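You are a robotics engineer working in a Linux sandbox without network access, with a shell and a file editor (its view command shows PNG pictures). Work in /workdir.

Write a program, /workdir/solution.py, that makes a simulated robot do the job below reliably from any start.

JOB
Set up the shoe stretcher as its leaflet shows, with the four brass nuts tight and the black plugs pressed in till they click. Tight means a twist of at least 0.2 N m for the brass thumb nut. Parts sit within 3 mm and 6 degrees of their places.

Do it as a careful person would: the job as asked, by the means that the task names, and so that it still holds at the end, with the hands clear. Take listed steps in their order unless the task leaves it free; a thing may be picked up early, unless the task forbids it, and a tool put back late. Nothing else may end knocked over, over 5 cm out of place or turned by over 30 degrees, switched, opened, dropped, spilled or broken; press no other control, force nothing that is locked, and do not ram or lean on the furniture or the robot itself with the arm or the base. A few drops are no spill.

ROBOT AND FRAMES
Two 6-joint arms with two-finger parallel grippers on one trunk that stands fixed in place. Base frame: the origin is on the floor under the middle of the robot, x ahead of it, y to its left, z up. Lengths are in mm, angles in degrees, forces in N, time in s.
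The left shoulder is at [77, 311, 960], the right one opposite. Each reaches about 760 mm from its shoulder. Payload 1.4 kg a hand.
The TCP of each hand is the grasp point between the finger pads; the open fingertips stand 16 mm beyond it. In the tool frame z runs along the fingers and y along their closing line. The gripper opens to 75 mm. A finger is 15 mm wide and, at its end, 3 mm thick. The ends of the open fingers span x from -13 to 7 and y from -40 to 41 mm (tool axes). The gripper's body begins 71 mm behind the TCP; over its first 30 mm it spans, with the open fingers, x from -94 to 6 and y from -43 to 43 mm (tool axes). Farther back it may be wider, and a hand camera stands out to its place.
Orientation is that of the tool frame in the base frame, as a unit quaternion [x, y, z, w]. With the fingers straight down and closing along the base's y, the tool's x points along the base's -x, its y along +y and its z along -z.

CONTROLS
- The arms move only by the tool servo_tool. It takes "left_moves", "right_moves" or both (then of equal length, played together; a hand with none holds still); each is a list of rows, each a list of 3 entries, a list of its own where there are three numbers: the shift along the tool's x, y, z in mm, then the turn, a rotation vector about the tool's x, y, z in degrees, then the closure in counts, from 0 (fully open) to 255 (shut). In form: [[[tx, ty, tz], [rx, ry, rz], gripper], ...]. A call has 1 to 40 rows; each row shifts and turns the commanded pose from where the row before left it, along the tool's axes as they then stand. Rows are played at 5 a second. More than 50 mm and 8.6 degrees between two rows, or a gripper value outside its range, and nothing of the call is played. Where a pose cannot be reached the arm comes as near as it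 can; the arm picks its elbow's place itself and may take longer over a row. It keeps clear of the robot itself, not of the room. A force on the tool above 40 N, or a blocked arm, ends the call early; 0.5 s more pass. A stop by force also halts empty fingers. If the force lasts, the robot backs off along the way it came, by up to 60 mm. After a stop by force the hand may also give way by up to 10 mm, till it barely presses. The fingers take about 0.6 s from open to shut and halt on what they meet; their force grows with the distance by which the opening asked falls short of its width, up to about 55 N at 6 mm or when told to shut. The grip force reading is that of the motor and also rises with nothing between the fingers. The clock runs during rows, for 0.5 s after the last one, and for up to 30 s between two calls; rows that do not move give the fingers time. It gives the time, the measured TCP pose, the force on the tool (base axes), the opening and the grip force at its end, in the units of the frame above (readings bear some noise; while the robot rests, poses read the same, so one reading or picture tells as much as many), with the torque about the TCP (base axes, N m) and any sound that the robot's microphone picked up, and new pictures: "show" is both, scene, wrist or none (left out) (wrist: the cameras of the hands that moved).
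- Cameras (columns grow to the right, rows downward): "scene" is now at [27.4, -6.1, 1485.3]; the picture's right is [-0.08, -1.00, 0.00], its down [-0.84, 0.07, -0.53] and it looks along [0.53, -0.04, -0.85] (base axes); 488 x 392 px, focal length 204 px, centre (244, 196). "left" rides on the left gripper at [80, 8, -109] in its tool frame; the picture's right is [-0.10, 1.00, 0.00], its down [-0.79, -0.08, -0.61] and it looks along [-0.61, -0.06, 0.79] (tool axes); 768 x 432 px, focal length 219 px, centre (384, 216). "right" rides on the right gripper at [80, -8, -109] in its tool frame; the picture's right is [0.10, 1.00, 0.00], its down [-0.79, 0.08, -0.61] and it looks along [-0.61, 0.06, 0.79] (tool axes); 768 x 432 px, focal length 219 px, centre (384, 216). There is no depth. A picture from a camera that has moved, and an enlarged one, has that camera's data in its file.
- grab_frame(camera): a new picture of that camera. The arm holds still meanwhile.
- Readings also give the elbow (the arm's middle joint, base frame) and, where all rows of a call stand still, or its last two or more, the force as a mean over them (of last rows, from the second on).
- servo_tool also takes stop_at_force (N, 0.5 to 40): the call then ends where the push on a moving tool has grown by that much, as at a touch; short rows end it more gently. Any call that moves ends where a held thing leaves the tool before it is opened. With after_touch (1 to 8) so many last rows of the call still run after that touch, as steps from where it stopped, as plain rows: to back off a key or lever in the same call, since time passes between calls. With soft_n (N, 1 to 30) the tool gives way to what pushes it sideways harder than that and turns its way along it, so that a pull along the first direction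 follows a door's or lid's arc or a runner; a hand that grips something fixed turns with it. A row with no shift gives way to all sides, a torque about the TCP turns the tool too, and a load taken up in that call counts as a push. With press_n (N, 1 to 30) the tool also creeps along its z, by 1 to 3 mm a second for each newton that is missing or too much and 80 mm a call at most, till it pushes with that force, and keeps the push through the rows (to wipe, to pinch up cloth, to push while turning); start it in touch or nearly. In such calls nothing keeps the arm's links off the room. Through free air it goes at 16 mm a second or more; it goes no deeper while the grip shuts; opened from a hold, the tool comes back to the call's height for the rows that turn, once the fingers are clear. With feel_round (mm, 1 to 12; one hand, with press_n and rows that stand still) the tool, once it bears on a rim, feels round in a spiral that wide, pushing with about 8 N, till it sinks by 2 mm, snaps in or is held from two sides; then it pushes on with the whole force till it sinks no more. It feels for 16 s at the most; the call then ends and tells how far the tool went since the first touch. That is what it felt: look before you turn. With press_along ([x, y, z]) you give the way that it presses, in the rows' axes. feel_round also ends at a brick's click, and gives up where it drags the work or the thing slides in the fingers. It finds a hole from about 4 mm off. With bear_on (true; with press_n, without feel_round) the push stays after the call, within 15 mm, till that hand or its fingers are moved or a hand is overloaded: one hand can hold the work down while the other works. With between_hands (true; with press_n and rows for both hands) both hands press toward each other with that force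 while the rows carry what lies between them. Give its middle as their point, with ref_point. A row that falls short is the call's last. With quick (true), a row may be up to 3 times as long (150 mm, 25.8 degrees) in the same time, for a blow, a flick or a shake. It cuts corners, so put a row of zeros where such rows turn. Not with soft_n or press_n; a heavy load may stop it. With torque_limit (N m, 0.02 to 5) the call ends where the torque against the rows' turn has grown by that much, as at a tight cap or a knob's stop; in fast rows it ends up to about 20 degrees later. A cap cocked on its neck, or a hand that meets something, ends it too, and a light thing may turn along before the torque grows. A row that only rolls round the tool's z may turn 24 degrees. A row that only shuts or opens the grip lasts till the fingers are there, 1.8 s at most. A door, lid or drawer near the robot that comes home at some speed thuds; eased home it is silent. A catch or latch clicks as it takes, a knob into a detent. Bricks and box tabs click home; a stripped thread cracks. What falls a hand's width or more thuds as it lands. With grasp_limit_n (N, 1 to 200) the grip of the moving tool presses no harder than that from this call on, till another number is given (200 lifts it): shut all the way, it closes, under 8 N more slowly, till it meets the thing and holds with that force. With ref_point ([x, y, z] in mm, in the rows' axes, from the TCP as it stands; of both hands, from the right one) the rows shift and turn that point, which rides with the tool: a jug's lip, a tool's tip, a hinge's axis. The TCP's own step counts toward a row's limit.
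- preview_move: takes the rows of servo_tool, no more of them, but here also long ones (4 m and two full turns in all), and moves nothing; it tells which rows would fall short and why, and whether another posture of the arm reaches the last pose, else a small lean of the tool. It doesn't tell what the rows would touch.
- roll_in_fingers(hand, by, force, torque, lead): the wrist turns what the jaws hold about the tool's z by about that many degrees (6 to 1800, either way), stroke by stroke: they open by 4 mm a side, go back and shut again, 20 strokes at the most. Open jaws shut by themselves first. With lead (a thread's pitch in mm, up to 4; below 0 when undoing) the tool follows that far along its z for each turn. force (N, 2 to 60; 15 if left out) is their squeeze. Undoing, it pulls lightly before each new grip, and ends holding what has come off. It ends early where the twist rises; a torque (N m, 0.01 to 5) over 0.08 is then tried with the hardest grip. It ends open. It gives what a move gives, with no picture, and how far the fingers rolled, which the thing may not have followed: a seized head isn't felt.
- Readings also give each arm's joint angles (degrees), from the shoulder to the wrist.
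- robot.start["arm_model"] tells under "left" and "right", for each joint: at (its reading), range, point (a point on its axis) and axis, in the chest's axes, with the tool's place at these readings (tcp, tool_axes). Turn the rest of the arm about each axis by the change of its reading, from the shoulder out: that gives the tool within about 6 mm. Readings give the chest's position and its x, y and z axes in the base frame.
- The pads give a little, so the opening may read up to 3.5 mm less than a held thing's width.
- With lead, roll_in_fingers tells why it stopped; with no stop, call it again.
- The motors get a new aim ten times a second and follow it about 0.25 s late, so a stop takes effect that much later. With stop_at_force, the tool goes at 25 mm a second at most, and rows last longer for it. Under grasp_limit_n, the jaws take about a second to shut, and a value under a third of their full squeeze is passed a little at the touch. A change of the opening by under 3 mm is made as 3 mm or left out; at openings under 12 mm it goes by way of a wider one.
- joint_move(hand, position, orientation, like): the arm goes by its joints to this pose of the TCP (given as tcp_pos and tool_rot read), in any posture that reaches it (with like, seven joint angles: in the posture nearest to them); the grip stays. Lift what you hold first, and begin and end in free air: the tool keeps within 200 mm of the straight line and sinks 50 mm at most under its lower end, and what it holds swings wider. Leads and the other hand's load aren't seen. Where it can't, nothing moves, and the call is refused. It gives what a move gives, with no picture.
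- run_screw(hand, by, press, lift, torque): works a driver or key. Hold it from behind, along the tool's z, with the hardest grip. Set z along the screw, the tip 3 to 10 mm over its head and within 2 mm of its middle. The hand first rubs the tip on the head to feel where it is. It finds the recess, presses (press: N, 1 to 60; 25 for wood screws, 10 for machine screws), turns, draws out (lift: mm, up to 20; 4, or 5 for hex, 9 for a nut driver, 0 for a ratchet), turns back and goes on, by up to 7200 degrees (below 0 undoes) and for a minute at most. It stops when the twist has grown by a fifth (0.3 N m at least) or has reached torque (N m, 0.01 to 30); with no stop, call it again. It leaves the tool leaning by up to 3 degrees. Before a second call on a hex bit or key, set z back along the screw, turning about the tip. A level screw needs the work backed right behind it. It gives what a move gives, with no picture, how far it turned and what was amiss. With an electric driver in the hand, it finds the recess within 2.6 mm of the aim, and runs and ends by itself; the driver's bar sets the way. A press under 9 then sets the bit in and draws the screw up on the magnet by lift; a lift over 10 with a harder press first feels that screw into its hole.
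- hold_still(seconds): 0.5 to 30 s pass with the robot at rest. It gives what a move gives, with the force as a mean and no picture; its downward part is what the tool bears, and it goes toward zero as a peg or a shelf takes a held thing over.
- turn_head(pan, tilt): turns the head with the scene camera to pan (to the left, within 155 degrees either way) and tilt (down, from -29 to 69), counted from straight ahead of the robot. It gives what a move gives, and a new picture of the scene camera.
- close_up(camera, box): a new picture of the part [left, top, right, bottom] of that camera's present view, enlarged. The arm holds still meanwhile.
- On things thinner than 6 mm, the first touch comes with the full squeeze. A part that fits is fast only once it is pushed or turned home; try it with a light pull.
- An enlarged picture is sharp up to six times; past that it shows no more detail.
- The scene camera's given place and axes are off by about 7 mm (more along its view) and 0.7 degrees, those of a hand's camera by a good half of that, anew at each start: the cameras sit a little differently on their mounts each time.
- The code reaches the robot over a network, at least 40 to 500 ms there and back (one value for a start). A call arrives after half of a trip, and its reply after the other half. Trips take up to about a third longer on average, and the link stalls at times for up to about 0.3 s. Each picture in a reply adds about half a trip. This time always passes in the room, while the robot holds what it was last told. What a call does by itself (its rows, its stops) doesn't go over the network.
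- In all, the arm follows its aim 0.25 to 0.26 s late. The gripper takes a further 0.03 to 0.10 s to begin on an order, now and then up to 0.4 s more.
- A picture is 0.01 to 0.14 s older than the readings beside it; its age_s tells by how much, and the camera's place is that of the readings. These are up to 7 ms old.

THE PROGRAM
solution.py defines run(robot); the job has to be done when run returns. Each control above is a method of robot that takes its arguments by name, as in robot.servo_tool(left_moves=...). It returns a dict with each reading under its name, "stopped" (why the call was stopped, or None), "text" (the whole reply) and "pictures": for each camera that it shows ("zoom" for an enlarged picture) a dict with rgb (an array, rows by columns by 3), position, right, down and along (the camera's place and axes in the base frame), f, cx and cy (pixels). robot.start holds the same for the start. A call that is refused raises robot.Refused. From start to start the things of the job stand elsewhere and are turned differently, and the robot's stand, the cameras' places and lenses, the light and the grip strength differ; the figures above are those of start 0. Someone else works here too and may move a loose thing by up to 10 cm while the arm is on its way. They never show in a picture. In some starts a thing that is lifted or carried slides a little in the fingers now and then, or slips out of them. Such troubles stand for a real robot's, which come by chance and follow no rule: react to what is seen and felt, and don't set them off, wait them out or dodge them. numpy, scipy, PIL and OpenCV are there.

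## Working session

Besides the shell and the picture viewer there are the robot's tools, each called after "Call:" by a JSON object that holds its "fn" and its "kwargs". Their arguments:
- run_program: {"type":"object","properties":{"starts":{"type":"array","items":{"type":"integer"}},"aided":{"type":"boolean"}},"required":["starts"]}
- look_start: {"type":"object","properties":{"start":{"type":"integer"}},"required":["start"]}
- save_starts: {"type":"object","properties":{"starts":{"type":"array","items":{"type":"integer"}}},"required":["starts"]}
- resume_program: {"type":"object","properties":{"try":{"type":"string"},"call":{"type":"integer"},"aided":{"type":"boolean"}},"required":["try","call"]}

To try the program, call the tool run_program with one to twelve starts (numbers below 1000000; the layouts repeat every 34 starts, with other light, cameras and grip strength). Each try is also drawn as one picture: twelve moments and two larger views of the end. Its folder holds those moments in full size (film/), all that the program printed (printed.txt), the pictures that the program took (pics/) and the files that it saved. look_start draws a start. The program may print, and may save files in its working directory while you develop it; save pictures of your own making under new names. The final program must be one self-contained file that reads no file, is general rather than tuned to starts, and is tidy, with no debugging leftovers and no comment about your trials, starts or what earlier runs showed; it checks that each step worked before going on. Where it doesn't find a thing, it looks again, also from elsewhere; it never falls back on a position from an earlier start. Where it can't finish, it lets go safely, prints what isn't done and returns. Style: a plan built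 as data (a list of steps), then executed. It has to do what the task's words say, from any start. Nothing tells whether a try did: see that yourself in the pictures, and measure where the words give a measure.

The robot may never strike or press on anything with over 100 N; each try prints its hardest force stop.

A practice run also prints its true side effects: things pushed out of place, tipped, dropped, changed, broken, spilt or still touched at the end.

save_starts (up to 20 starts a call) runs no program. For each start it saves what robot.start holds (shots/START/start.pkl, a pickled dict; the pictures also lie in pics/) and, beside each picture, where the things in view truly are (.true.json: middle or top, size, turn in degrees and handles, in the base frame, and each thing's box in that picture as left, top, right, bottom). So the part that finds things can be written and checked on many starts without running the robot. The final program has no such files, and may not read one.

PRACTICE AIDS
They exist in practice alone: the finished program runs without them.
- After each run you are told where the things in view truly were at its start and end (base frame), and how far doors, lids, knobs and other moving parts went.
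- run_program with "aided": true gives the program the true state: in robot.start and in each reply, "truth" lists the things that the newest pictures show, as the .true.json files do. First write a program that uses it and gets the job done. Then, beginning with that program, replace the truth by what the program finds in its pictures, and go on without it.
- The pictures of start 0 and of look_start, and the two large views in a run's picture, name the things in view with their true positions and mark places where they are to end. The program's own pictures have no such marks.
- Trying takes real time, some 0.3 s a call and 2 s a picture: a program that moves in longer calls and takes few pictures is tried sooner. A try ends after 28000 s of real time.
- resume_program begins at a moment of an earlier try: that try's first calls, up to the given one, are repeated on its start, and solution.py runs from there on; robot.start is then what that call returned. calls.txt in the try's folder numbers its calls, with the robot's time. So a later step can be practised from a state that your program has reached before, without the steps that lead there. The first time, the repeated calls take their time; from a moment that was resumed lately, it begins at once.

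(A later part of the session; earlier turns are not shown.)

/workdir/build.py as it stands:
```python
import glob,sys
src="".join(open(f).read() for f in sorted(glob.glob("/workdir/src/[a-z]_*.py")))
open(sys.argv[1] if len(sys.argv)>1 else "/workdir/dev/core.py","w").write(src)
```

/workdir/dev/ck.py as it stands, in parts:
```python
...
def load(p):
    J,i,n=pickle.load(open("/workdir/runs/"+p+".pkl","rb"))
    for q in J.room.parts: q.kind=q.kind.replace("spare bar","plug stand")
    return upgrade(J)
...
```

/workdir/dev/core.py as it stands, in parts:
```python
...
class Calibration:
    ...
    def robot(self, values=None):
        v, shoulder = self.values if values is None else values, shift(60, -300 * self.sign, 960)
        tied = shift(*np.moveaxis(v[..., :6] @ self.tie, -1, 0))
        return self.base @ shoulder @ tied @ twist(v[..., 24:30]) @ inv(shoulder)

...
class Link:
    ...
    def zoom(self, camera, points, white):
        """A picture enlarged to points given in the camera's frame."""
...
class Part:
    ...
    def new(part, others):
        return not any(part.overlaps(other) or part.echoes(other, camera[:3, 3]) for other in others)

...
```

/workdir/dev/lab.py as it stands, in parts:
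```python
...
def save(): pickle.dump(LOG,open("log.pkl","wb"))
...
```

View /workdir/v/w82.png

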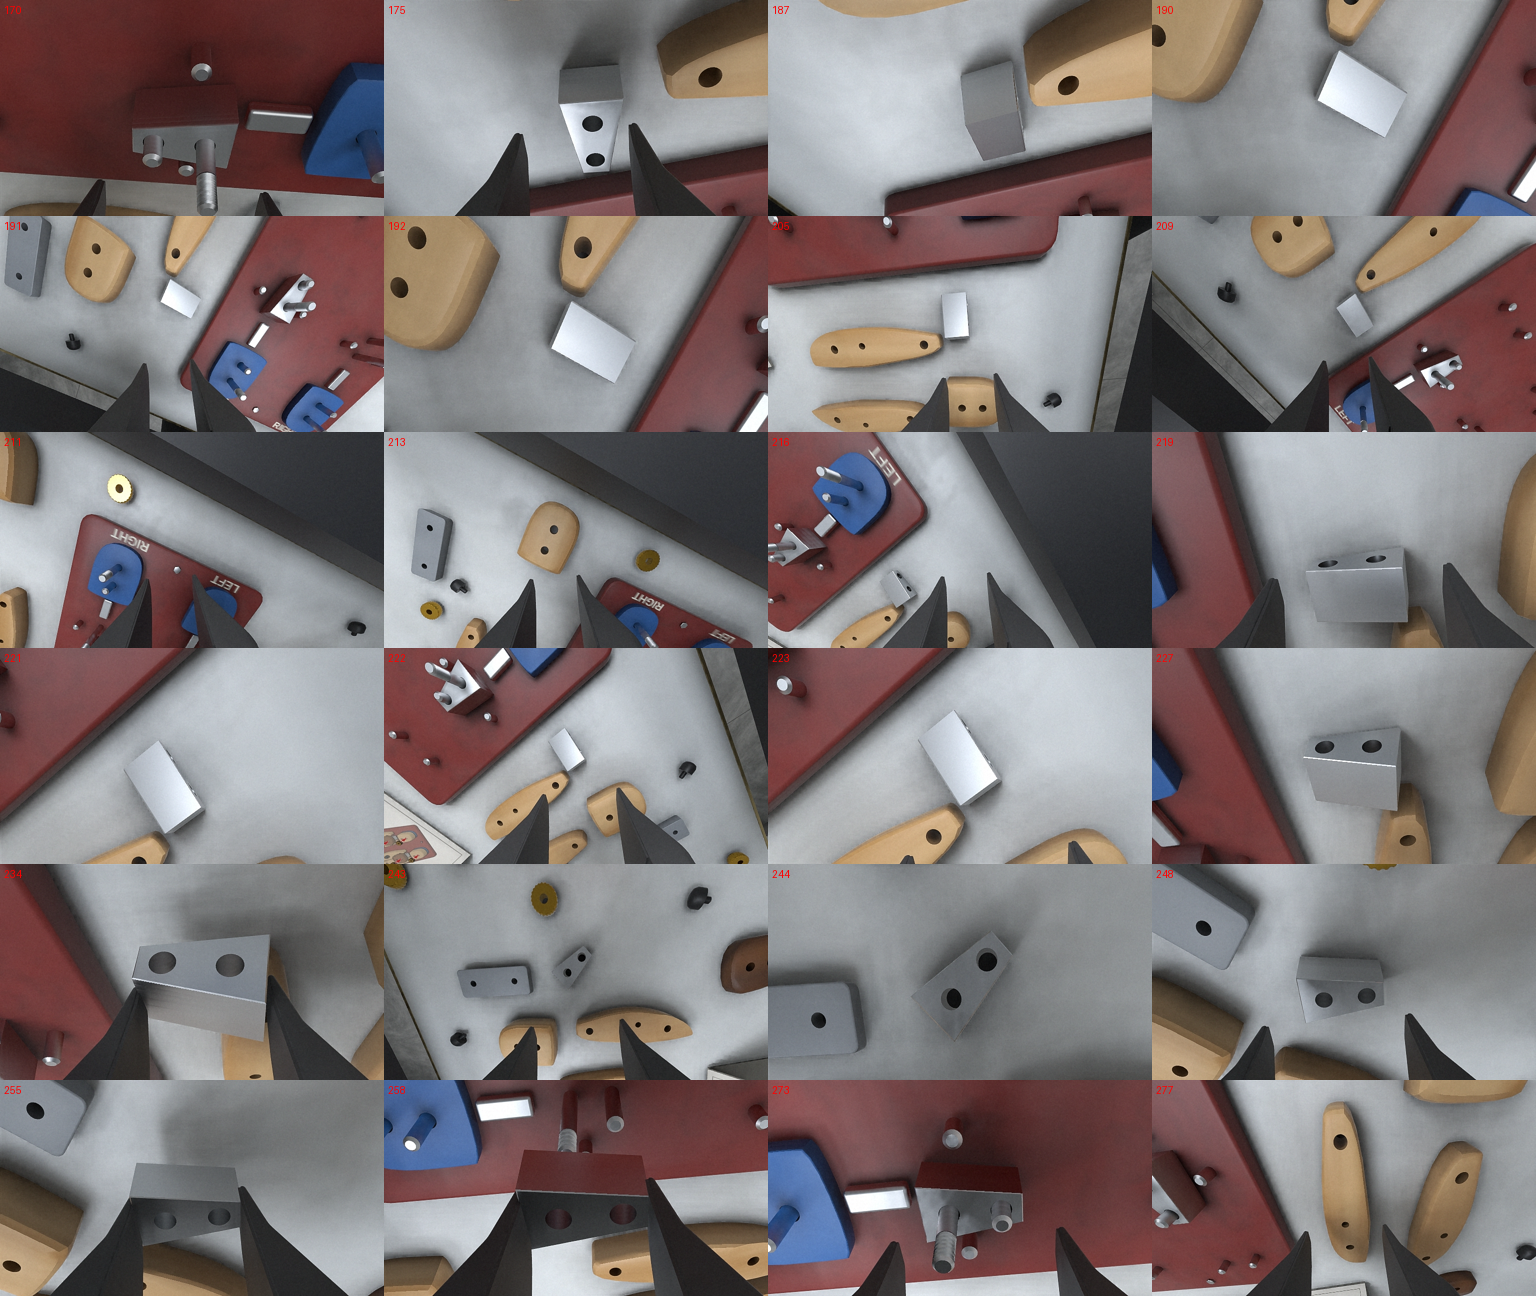

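```bash
cd /workdir; ls v | grep -i leaf
```

```text
(no output)
```

```bash
cd /workdir && sed -n 136,158p runs/081_start82/calls.txt | tr '\n' ';'; echo; cat dev/stub.py; cat dev/lab.py; python3 -c "
import json;print(json.load(open('runs/081_start82/pics/175_zoom.json')))"
```

```text
136 363.0 s servo_tool;137 365.9 s servo_tool;138 366.3 s close_up;139 368.7 s servo_tool;140 376.7 s servo_tool;141 384.2 s servo_tool;142 384.6 s close_up;143 386.9 s servo_tool;144 388.7 s servo_tool;145 390.8 s servo_tool;146 392.4 s servo_tool;147 394.7 s servo_tool;148 397.2 s servo_tool;149 398.8 s servo_tool;150 401.3 s servo_tool;151 403.2 s servo_tool;152 406.7 s servo_tool;153 407.1 s close_up;154 411.9 s servo_tool;155 412.4 s close_up;156 413.2 s close_up;157 414.1 s close_up;158 423.3 s servo_tool;
import sys; sys.path.insert(0,"/workdir/dev")
from lab import *
def run(robot):
    go(robot)
"""dev harness: overlays, logs, checkpoints"""
import os
os.environ.setdefault("OMP_NUM_THREADS","1"); os.environ.setdefault("OPENBLAS_NUM_THREADS","1")
import core as K, numpy as np, cv2, pickle, copy, time, traceback
from core import *
np.set_printoptions(precision=1,suppress=True,linewidth=220)
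N=[0]; LOG=[]; OV={"on":True}
def note(*w): print(N[0],*[("%.2f"%x if isinstance(x,float) else x) for x in w],file=open("notes.txt","a"))
K.note=note
_call=K.Link.call
KNOWN=("left_","right_","chest","head","right joints","left joints","text","stopped","pictures","clock","stops so far")
def call(s,control,**kw):
    r=_call(s,control,**kw); N[0]+=1
    LOG.append({k:v for k,v in r.items() if k!="pictures"}|dict(n=N[0],call=control,kw=kw,cmd={h:a.command.copy() for h,a in s.arms.items()},q={h:a.q for h,a in s.arms.items()}))
    if r.get("stopped"): note("   !",control,r["stopped"])
    x={k:v for k,v in r.items() if not k.startswith(KNOWN) and not(isinstance(v,str) and v=="" and (k=="taken" or "f, cx" in k))}
    if x: note("   +",x)
    return r
K.Link.call=call
_track=K.track
def track(view,shape,guess,doubt,cover=(),*a,**k):
    f=_track(view,shape,guess,doubt,cover,*a,**k)
    kind=[k_ for k_,v in SHAPES.items() if v is shape]
    if kind and kind[0] in OV.get("dump",()) and view.size[0]<1000:
        os.makedirs("views",exist_ok=True); v=copy.copy(view); v.rgb=v.rgb.astype(np.float16); pickle.dump((kind[0],v,f.pose,cover[:1],f.share),open(f"views/{N[0]:04d}.pkl","wb"))
    if not OV["on"] or view.size[0]>1000: return f
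    if OV.get("view") is not view: OV.update(view=view,im=np.uint8(np.clip(view.rgb[...,::-1]/255,0,1)**.7*255).copy(),n=N[0])
    im=OV["im"]
    for pose,col in ((guess,(0,0,255)),(f.pose,(0,255,0))):
        for u in view.pixels(at(pose,visible_edges(view,shape,pose,cover)[1])).round().astype(int): im[u[1]:u[1]+(2 if col[1] else 1),u[0]:u[0]+(2 if col[1] else 1)]=col
    os.makedirs("ov",exist_ok=True); cv2.putText(im,str(OV["n"]),(3,16),0,.6,(255,0,255),2); cv2.imwrite(f"ov/{OV['n']:04d}.jpg",im,[1,88]); return f
K.track=track
def save(): pickle.dump(LOG,open("log.pkl","wb"))
def keep(name,job,extra=None):
    for l in job.link.lenses.values(): l.rgb=None
    r=job.link.robot; job.link.robot=None; os.makedirs("ck",exist_ok=True); pickle.dump((job,extra,N[0]),open(f"ck/{name}.pkl","wb")); job.link.robot=r; note("CHECKPOINT",name)
def back(path,robot):
    job,extra,N[0]=pickle.load(open("/workdir/runs/"+path+".pkl","rb")); job.link.robot=robot; return job,extra
def upgrade(J):
    """bring an older checkpoint up to date"""
    for a in J.arms:
        if not hasattr(a,"shunned"): a.shunned=[]
        c=a.calibration
        if not hasattr(c,"tie"):
            k=Calibration(c.sign,c.base); k.views,k.finger_views=c.views,c.finger_views; [k.solve() for _ in range(4)]; a.calibration=k
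    if not hasattr(J.room,"bare"): J.room.bare=J.room.table&(J.room.clutter<=TABLE); J.room.upset=set()
    for p in J.room.parts:
        p.kind=p.kind.replace("spare bar","plug stand")
        if not hasattr(p,"ambiguous"): p.ambiguous=p.kind=="plug"
    return J
def txt():
    r=LOG[-1]; note("     TEXT",[l for l in r["text"].split("\n") if l.split(":")[0] not in r])
def go(robot,ck=None,first=0,last=99):
    """run the plan from a checkpoint, keeping one after every step"""
    try:
        if ck:
            J,i=back(ck,robot); J.__class__=Job; upgrade(J); first=first or i+1
        else: J=Job(robot)
        for i,step in list(enumerate(PLAN))[first:last+1]:
            t=time.process_time(); ok=J.do(step); note("STEP",i,step.title,ok,"clock %.0f cpu %.0f"%(max([l.get("clock",0) for l in LOG[-9:]]+[0]),time.process_time()-t))
            if not ok: print("FAILED",i,step.title); break
            keep(f"s{i}",J,i)
        else: print("DONE")
        J.withdraw()
    except Exception: traceback.print_exc(file=__import__("sys").stdout)
    save()
def auto(robot,cases):
    """cases: (run, step of checkpoint, last step); picks the one whose moment this is"""
    def gap(c):
        L=pickle.load(open(f"/workdir/runs/{c[0]}/log.pkl","rb")); n=[int(l.split()[0]) for l in open(f"/workdir/runs/{c[0]}/notes.txt") if l.strip().endswith(f"CHECKPOINT s{c[1]}")][0]
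        r=[x for x in L if x["n"]<=n and "left_tcp_pos" in x][-1]
        return abs(r["clock"]-robot.start.get("clock",0))
    c=min(cases,key=gap); print("case",c,gap(c)); go(robot,f"{c[0]}/ck/s{c[1]}",last=c[2])
{'position': [326.6, 320.9, 901.8], 'right': [0.9653, -0.2571, 0.0478], 'down': [-0.208, -0.6443, 0.7359], 'along': [-0.1585, -0.7203, -0.6753], 'f': 767.8, 'cx': 389.3, 'cy': 361.5, 'age_s': 0.084}
```

```bash
cd /workdir && cat > solution.py <<'EOF'
def run(robot):
    r = robot.grab_frame(camera="left")
    print(r["left_tcp_pos"], [(t.get("name"), t.get("middle"), t.get("turn")) for t in r["truth"] if "wedge" in str(t)])
EOF
```

```text
(no output)
```

Call:
{"fn": "resume_program", "kwargs": {"try": "081_start82", "call": 143, "aided": true}}

```text
start 82: the program crashed; ended at 388 s after 1 calls; force stops 0; side effects: none; picture: runs/082_start82/film.png
truly, at the start (base frame, mm): left outer toe half middle [451.0, 312.0, 753.0], turned -86.0 degrees; left inner toe half middle [420.0, 224.0, 753.0], turned -95.0 degrees; spreader wedge middle [309.0, 206.0, 753.0], turned 170.0 degrees; instep block middle [587.0, 372.0, 750.0], turned -81.0 degrees; heel riser middle [208.0, 191.0, 746.0], turned 162.0 degrees; heel block middle [313.0, 300.0, 757.0], turned -96.0 degrees; right outer toe half middle [444.0, -234.0, 753.0], turned -90.0 degrees; right inner toe half middle [442.0, -168.0, 753.0], turned -89.0 degrees; spreader wedge middle [260.0, -266.0, 753.0], turned -108.0 degrees; instep block middle [580.0, -323.0, 750.0], turned -3.0 degrees; heel riser middle [311.0, -165.0, 746.0], turned -11.0 degrees; heel block middle [214.0, -187.0, 757.0], turned -92.0 degrees; pressure plug middle [214.0, 310.0, 749.0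], turned 118.0 degrees; pressure plug middle [515.0, 439.0, 749.0], turned 168.0 degrees; brass thumb nut middle [357.0, 453.0, 747.0], turned 36.0 degrees; brass thumb nut middle [203.0, 492.0, 747.0], turned 105.0 degrees
truly, at the end (base frame, mm): left inner toe half middle [420.0, 224.0, 753.0], turned -95.0 degrees; spreader wedge middle [309.0, 206.0, 753.0], turned 170.0 degrees; instep block middle [587.0, 372.0, 750.0], turned -81.0 degrees; heel riser middle [277.0, -36.0, 764.0], turned -90.0 degrees; heel block middle [313.0, 300.0, 757.0], turned -96.0 degrees; right outer toe half middle [444.0, -234.0, 753.0], turned -90.0 degrees; right inner toe half middle [442.0, -168.0, 753.0], turned -89.0 degrees; spreader wedge middle [376.0, 96.0, 771.0], turned -90.0 degrees; instep block middle [580.0, -323.0, 750.0], turned -3.0 degrees; heel riser middle [276.0, 96.0, 764.0], turned -90.0 degrees; heel block middle [214.0, -187.0, 757.0], turned -92.0 degrees; pressure plug middle [214.0, 310.0, 749.0], turned 118.0 degrees; brass thumb nut middle [357.0, 453.0, 747.0], turned 36.0 degrees; pressure plug middle [483.0, -297.0, 749.0], turned -151.0 degrees; brass thumb nut middle [382.0, -308.0, 747.0], turned -43.0 degrees; plug stand middle [289.0, 382.0, 748.0], turned -90.0 degrees
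Traceback (most recent call last):
  File "solution.py", line 3, in run
    print(r["left_tcp_pos"], [(t.get("name"), t.get("middle"), t.get("turn")) for t in r["truth"] if "wedge" in str(t)])
          ~^^^^^^^^^^^^^^^^
KeyError: 'left_tcp_pos'
```

Call:
{"fn": "resume_program", "kwargs": {"try": "081_start82", "call": 147, "aided": true}}

```text
start 82: the program crashed; ended at 395 s after 1 calls; force stops 0; side effects: none; picture: runs/083_start82/film.png
truly, at the start (base frame, mm): left outer toe half middle [451.0, 312.0, 753.0], turned -86.0 degrees; left inner toe half middle [420.0, 224.0, 753.0], turned -95.0 degrees; spreader wedge middle [309.0, 206.0, 753.0], turned 170.0 degrees; instep block middle [587.0, 372.0, 750.0], turned -81.0 degrees; heel riser middle [208.0, 191.0, 746.0], turned 162.0 degrees; heel block middle [313.0, 300.0, 757.0], turned -96.0 degrees; right outer toe half middle [444.0, -234.0, 753.0], turned -90.0 degrees; right inner toe half middle [442.0, -168.0, 753.0], turned -89.0 degrees; spreader wedge middle [260.0, -266.0, 753.0], turned -108.0 degrees; instep block middle [580.0, -323.0, 750.0], turned -3.0 degrees; heel riser middle [311.0, -165.0, 746.0], turned -11.0 degrees; heel block middle [214.0, -187.0, 757.0], turned -92.0 degrees; pressure plug middle [214.0, 310.0, 749.0], turned 118.0 degrees; pressure plug middle [515.0, 439.0, 749.0], turned 168.0 degrees; brass thumb nut middle [357.0, 453.0, 747.0], turned 36.0 degrees; brass thumb nut middle [203.0, 492.0, 747.0], turned 105.0 degrees
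truly, at the end (base frame, mm): left inner toe half middle [420.0, 224.0, 753.0], turned -95.0 degrees; spreader wedge middle [309.0, 206.0, 753.0], turned 170.0 degrees; instep block middle [587.0, 372.0, 750.0], turned -81.0 degrees; heel riser middle [277.0, -36.0, 764.0], turned -90.0 degrees; heel block middle [313.0, 300.0, 757.0], turned -96.0 degrees; right outer toe half middle [444.0, -234.0, 753.0], turned -90.0 degrees; right inner toe half middle [442.0, -168.0, 753.0], turned -89.0 degrees; spreader wedge middle [376.0, 96.0, 771.0], turned -90.0 degrees; instep block middle [580.0, -323.0, 750.0], turned -3.0 degrees; heel riser middle [276.0, 96.0, 764.0], turned -90.0 degrees; heel block middle [214.0, -187.0, 757.0], turned -92.0 degrees; pressure plug middle [214.0, 310.0, 749.0], turned 118.0 degrees; brass thumb nut middle [357.0, 453.0, 747.0], turned 36.0 degrees; pressure plug middle [327.0, -277.0, 749.0], turned 163.0 degrees; pressure plug middle [483.0, -297.0, 749.0], turned -151.0 degrees; brass thumb nut middle [382.0, -308.0, 747.0], turned -43.0 degrees
Traceback (most recent call last):
  File "solution.py", line 3, in run
    print(r["left_tcp_pos"], [(t.get("name"), t.get("middle"), t.get("turn")) for t in r["truth"] if "wedge" in str(t)])
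          ~^^^^^^^^^^^^^^^^
KeyError: 'left_tcp_pos'
```

```bash
cd /workdir && cat > solution.py <<'EOF'
def run(robot):
    s = robot.start
    print({k: s[k] for k in s if k.startswith("left_")}, s.get("stopped"), s.get("heard"))
    robot.close_up(camera="left", box=[256, 100, 512, 244])
EOF
```

```text
(no output)
```

Call:
{"fn": "resume_program", "kwargs": {"try": "081_start82", "call": 147}}

```text
start 82: the program ran to its end; ended at 395 s after 1 calls; force stops 0; side effects: none; picture: runs/084_start82/film.png
truly, at the start (base frame, mm): left outer toe half middle [451.0, 312.0, 753.0], turned -86.0 degrees; left inner toe half middle [420.0, 224.0, 753.0], turned -95.0 degrees; spreader wedge middle [309.0, 206.0, 753.0], turned 170.0 degrees; instep block middle [587.0, 372.0, 750.0], turned -81.0 degrees; heel riser middle [208.0, 191.0, 746.0], turned 162.0 degrees; heel block middle [313.0, 300.0, 757.0], turned -96.0 degrees; right outer toe half middle [444.0, -234.0, 753.0], turned -90.0 degrees; right inner toe half middle [442.0, -168.0, 753.0], turned -89.0 degrees; spreader wedge middle [260.0, -266.0, 753.0], turned -108.0 degrees; instep block middle [580.0, -323.0, 750.0], turned -3.0 degrees; heel riser middle [311.0, -165.0, 746.0], turned -11.0 degrees; heel block middle [214.0, -187.0, 757.0], turned -92.0 degrees; pressure plug middle [214.0, 310.0, 749.0], turned 118.0 degrees; pressure plug middle [515.0, 439.0, 749.0], turned 168.0 degrees; brass thumb nut middle [357.0, 453.0, 747.0], turned 36.0 degrees; brass thumb nut middle [203.0, 492.0, 747.0], turned 105.0 degrees
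truly, at the end (base frame, mm): left inner toe half middle [420.0, 224.0, 753.0], turned -95.0 degrees; spreader wedge middle [309.0, 206.0, 753.0], turned 170.0 degrees; instep block middle [587.0, 372.0, 750.0], turned -81.0 degrees; heel riser middle [277.0, -36.0, 764.0], turned -90.0 degrees; heel block middle [313.0, 300.0, 757.0], turned -96.0 degrees; right outer toe half middle [444.0, -234.0, 753.0], turned -90.0 degrees; right inner toe half middle [442.0, -168.0, 753.0], turned -89.0 degrees; spreader wedge middle [376.0, 96.0, 771.0], turned -90.0 degrees; instep block middle [580.0, -323.0, 750.0], turned -3.0 degrees; heel riser middle [276.0, 96.0, 764.0], turned -90.0 degrees; heel block middle [214.0, -187.0, 757.0], turned -92.0 degrees; pressure plug middle [214.0, 310.0, 749.0], turned 118.0 degrees; brass thumb nut middle [357.0, 453.0, 747.0], turned 36.0 degrees; pressure plug middle [327.0, -277.0, 749.0], turned 163.0 degrees; pressure plug middle [483.0, -297.0, 749.0], turned -151.0 degrees; brass thumb nut middle [382.0, -308.0, 747.0], turned -43.0 degrees
{'left_tcp_pos': [311.6, 221.0, 793.4], 'left_tool_rot': [0.761, 0.643, -0.056, 0.068], 'left_force': [0.0, 0.0, 2.9], 'left_mean force': [0.42, 0.63, 2.77], 'left_ft_torque': [0.06, 0.12, -0.05], 'left_finger_gap': 35.2, 'left_finger_force': 0.0, 'left_joint angles': [20.8, 12.7, 0.0, 136.2, 27.3, 80.6, -78.6], 'left_elbow': [132.9, 272.1, 1216.8]} None None
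```

Call:
{"fn": "resume_program", "kwargs": {"try": "081_start82", "call": 149}}

```text
start 82: the program ran to its end; ended at 400 s after 1 calls; force stops 0; side effects: none; picture: runs/085_start82/film.png
truly, at the start (base frame, mm): left outer toe half middle [451.0, 312.0, 753.0], turned -86.0 degrees; left inner toe half middle [420.0, 224.0, 753.0], turned -95.0 degrees; spreader wedge middle [309.0, 206.0, 753.0], turned 170.0 degrees; instep block middle [587.0, 372.0, 750.0], turned -81.0 degrees; heel riser middle [208.0, 191.0, 746.0], turned 162.0 degrees; heel block middle [313.0, 300.0, 757.0], turned -96.0 degrees; right outer toe half middle [444.0, -234.0, 753.0], turned -90.0 degrees; right inner toe half middle [442.0, -168.0, 753.0], turned -89.0 degrees; spreader wedge middle [260.0, -266.0, 753.0], turned -108.0 degrees; instep block middle [580.0, -323.0, 750.0], turned -3.0 degrees; heel riser middle [311.0, -165.0, 746.0], turned -11.0 degrees; heel block middle [214.0, -187.0, 757.0], turned -92.0 degrees; pressure plug middle [214.0, 310.0, 749.0], turned 118.0 degrees; pressure plug middle [515.0, 439.0, 749.0], turned 168.0 degrees; brass thumb nut middle [357.0, 453.0, 747.0], turned 36.0 degrees; brass thumb nut middle [203.0, 492.0, 747.0], turned 105.0 degrees
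truly, at the end (base frame, mm): left inner toe half middle [420.0, 224.0, 753.0], turned -95.0 degrees; spreader wedge middle [324.0, 201.0, 750.0], turned -90.0 degrees; instep block middle [587.0, 372.0, 750.0], turned -81.0 degrees; heel riser middle [277.0, -36.0, 764.0], turned -90.0 degrees; heel block middle [313.0, 300.0, 757.0], turned -96.0 degrees; right outer toe half middle [444.0, -234.0, 753.0], turned -90.0 degrees; right inner toe half middle [442.0, -168.0, 753.0], turned -89.0 degrees; spreader wedge middle [376.0, 96.0, 771.0], turned -90.0 degrees; instep block middle [580.0, -323.0, 750.0], turned -3.0 degrees; heel riser middle [276.0, 96.0, 764.0], turned -90.0 degrees; heel block middle [214.0, -187.0, 757.0], turned -92.0 degrees; pressure plug middle [214.0, 310.0, 749.0], turned 118.0 degrees; brass thumb nut middle [357.0, 453.0, 747.0], turned 36.0 degrees; pressure plug middle [327.0, -277.0, 749.0], turned 163.0 degrees; pressure plug middle [483.0, -297.0, 749.0], turned -151.0 degrees; brass thumb nut middle [382.0, -308.0, 747.0], turned -43.0 degrees
{'left_tcp_pos': [311.9, 220.7, 794.0], 'left_tool_rot': [0.762, 0.642, -0.052, 0.074], 'left_force': [-0.9, 0.4, -3.7], 'left_ft_torque': [0.0, -0.11, 0.04], 'left_finger_gap': 35.2, 'left_finger_force': 0.0, 'left_joint angles': [20.9, 12.1, 0.0, 137.0, 26.4, 80.8, -78.5], 'left_elbow': [130.1, 273.1, 1218.0]} None None
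```

```bash
cd /workdir && ls runs/084_start82/pics runs/085_start82/pics && python3 - <<'EOF'
from PIL import Image
import glob
fs=['runs/081_start82/pics/175_zoom.png',sorted(glob.glob('runs/084_start82/pics/*zoom.png'))[-1],sorted(glob.glob('runs/085_start82/pics/*zoom.png'))[-1]]
M=Image.new('RGB',(768*2,432*2))
for i,f in enumerate(fs): M.paste(Image.open(f).convert('RGB').resize((768,432)),(768*(i%2),432*(i//2)))
M.save('v/w82b.png')
EOF
```

```text
runs/084_start82/pics:
183_zoom.json
183_zoom.png

runs/085_start82/pics:
186_zoom.json
186_zoom.png
```

View /workdir/v/w82b.png

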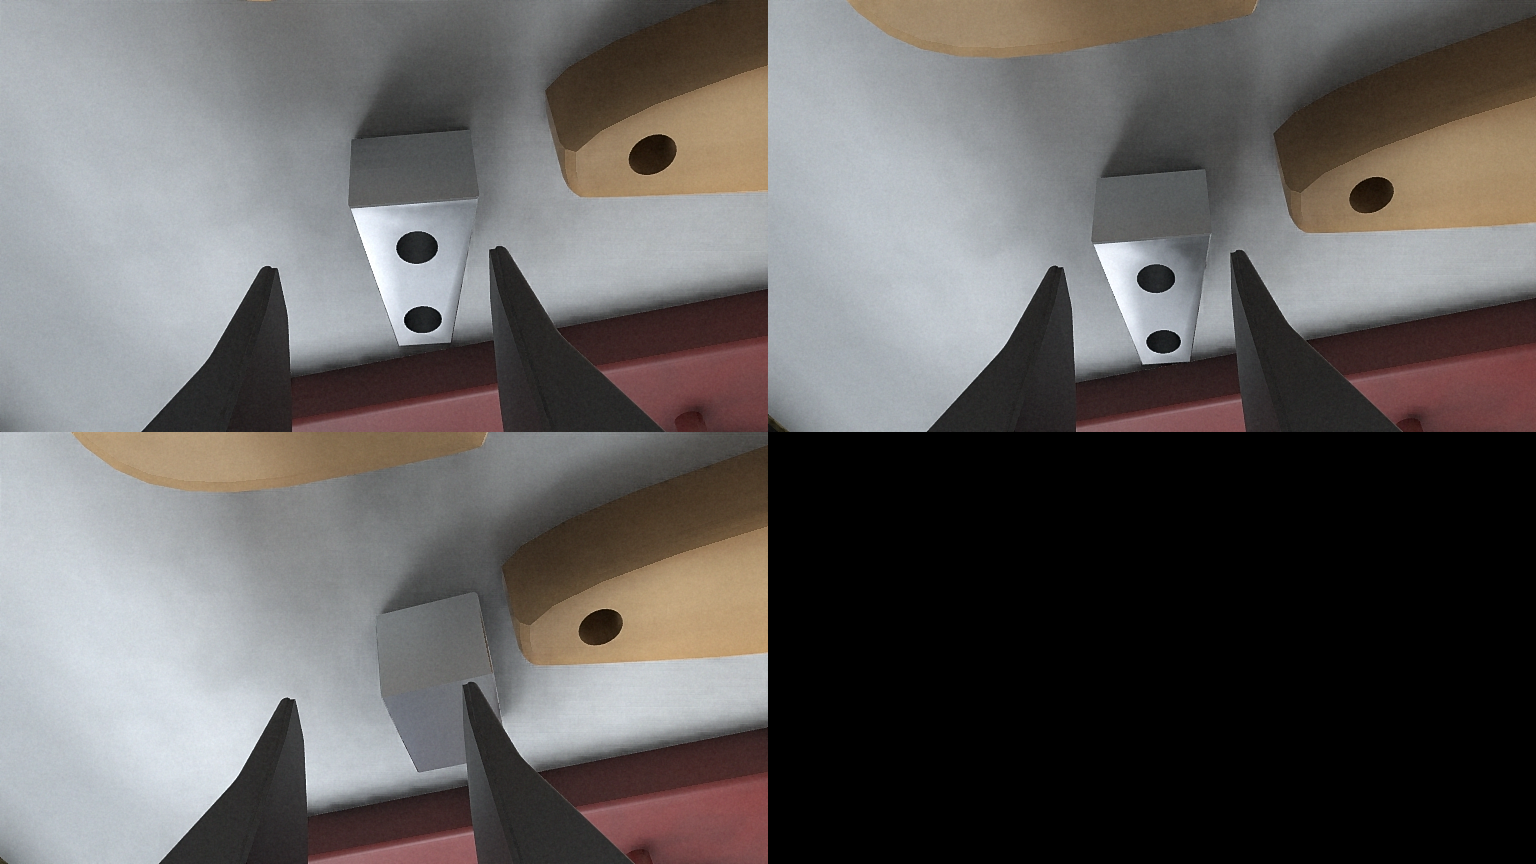

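```bash
cd /workdir && python3 build.py && cp dev/stub.py solution.py
```

```text
(no output)
```

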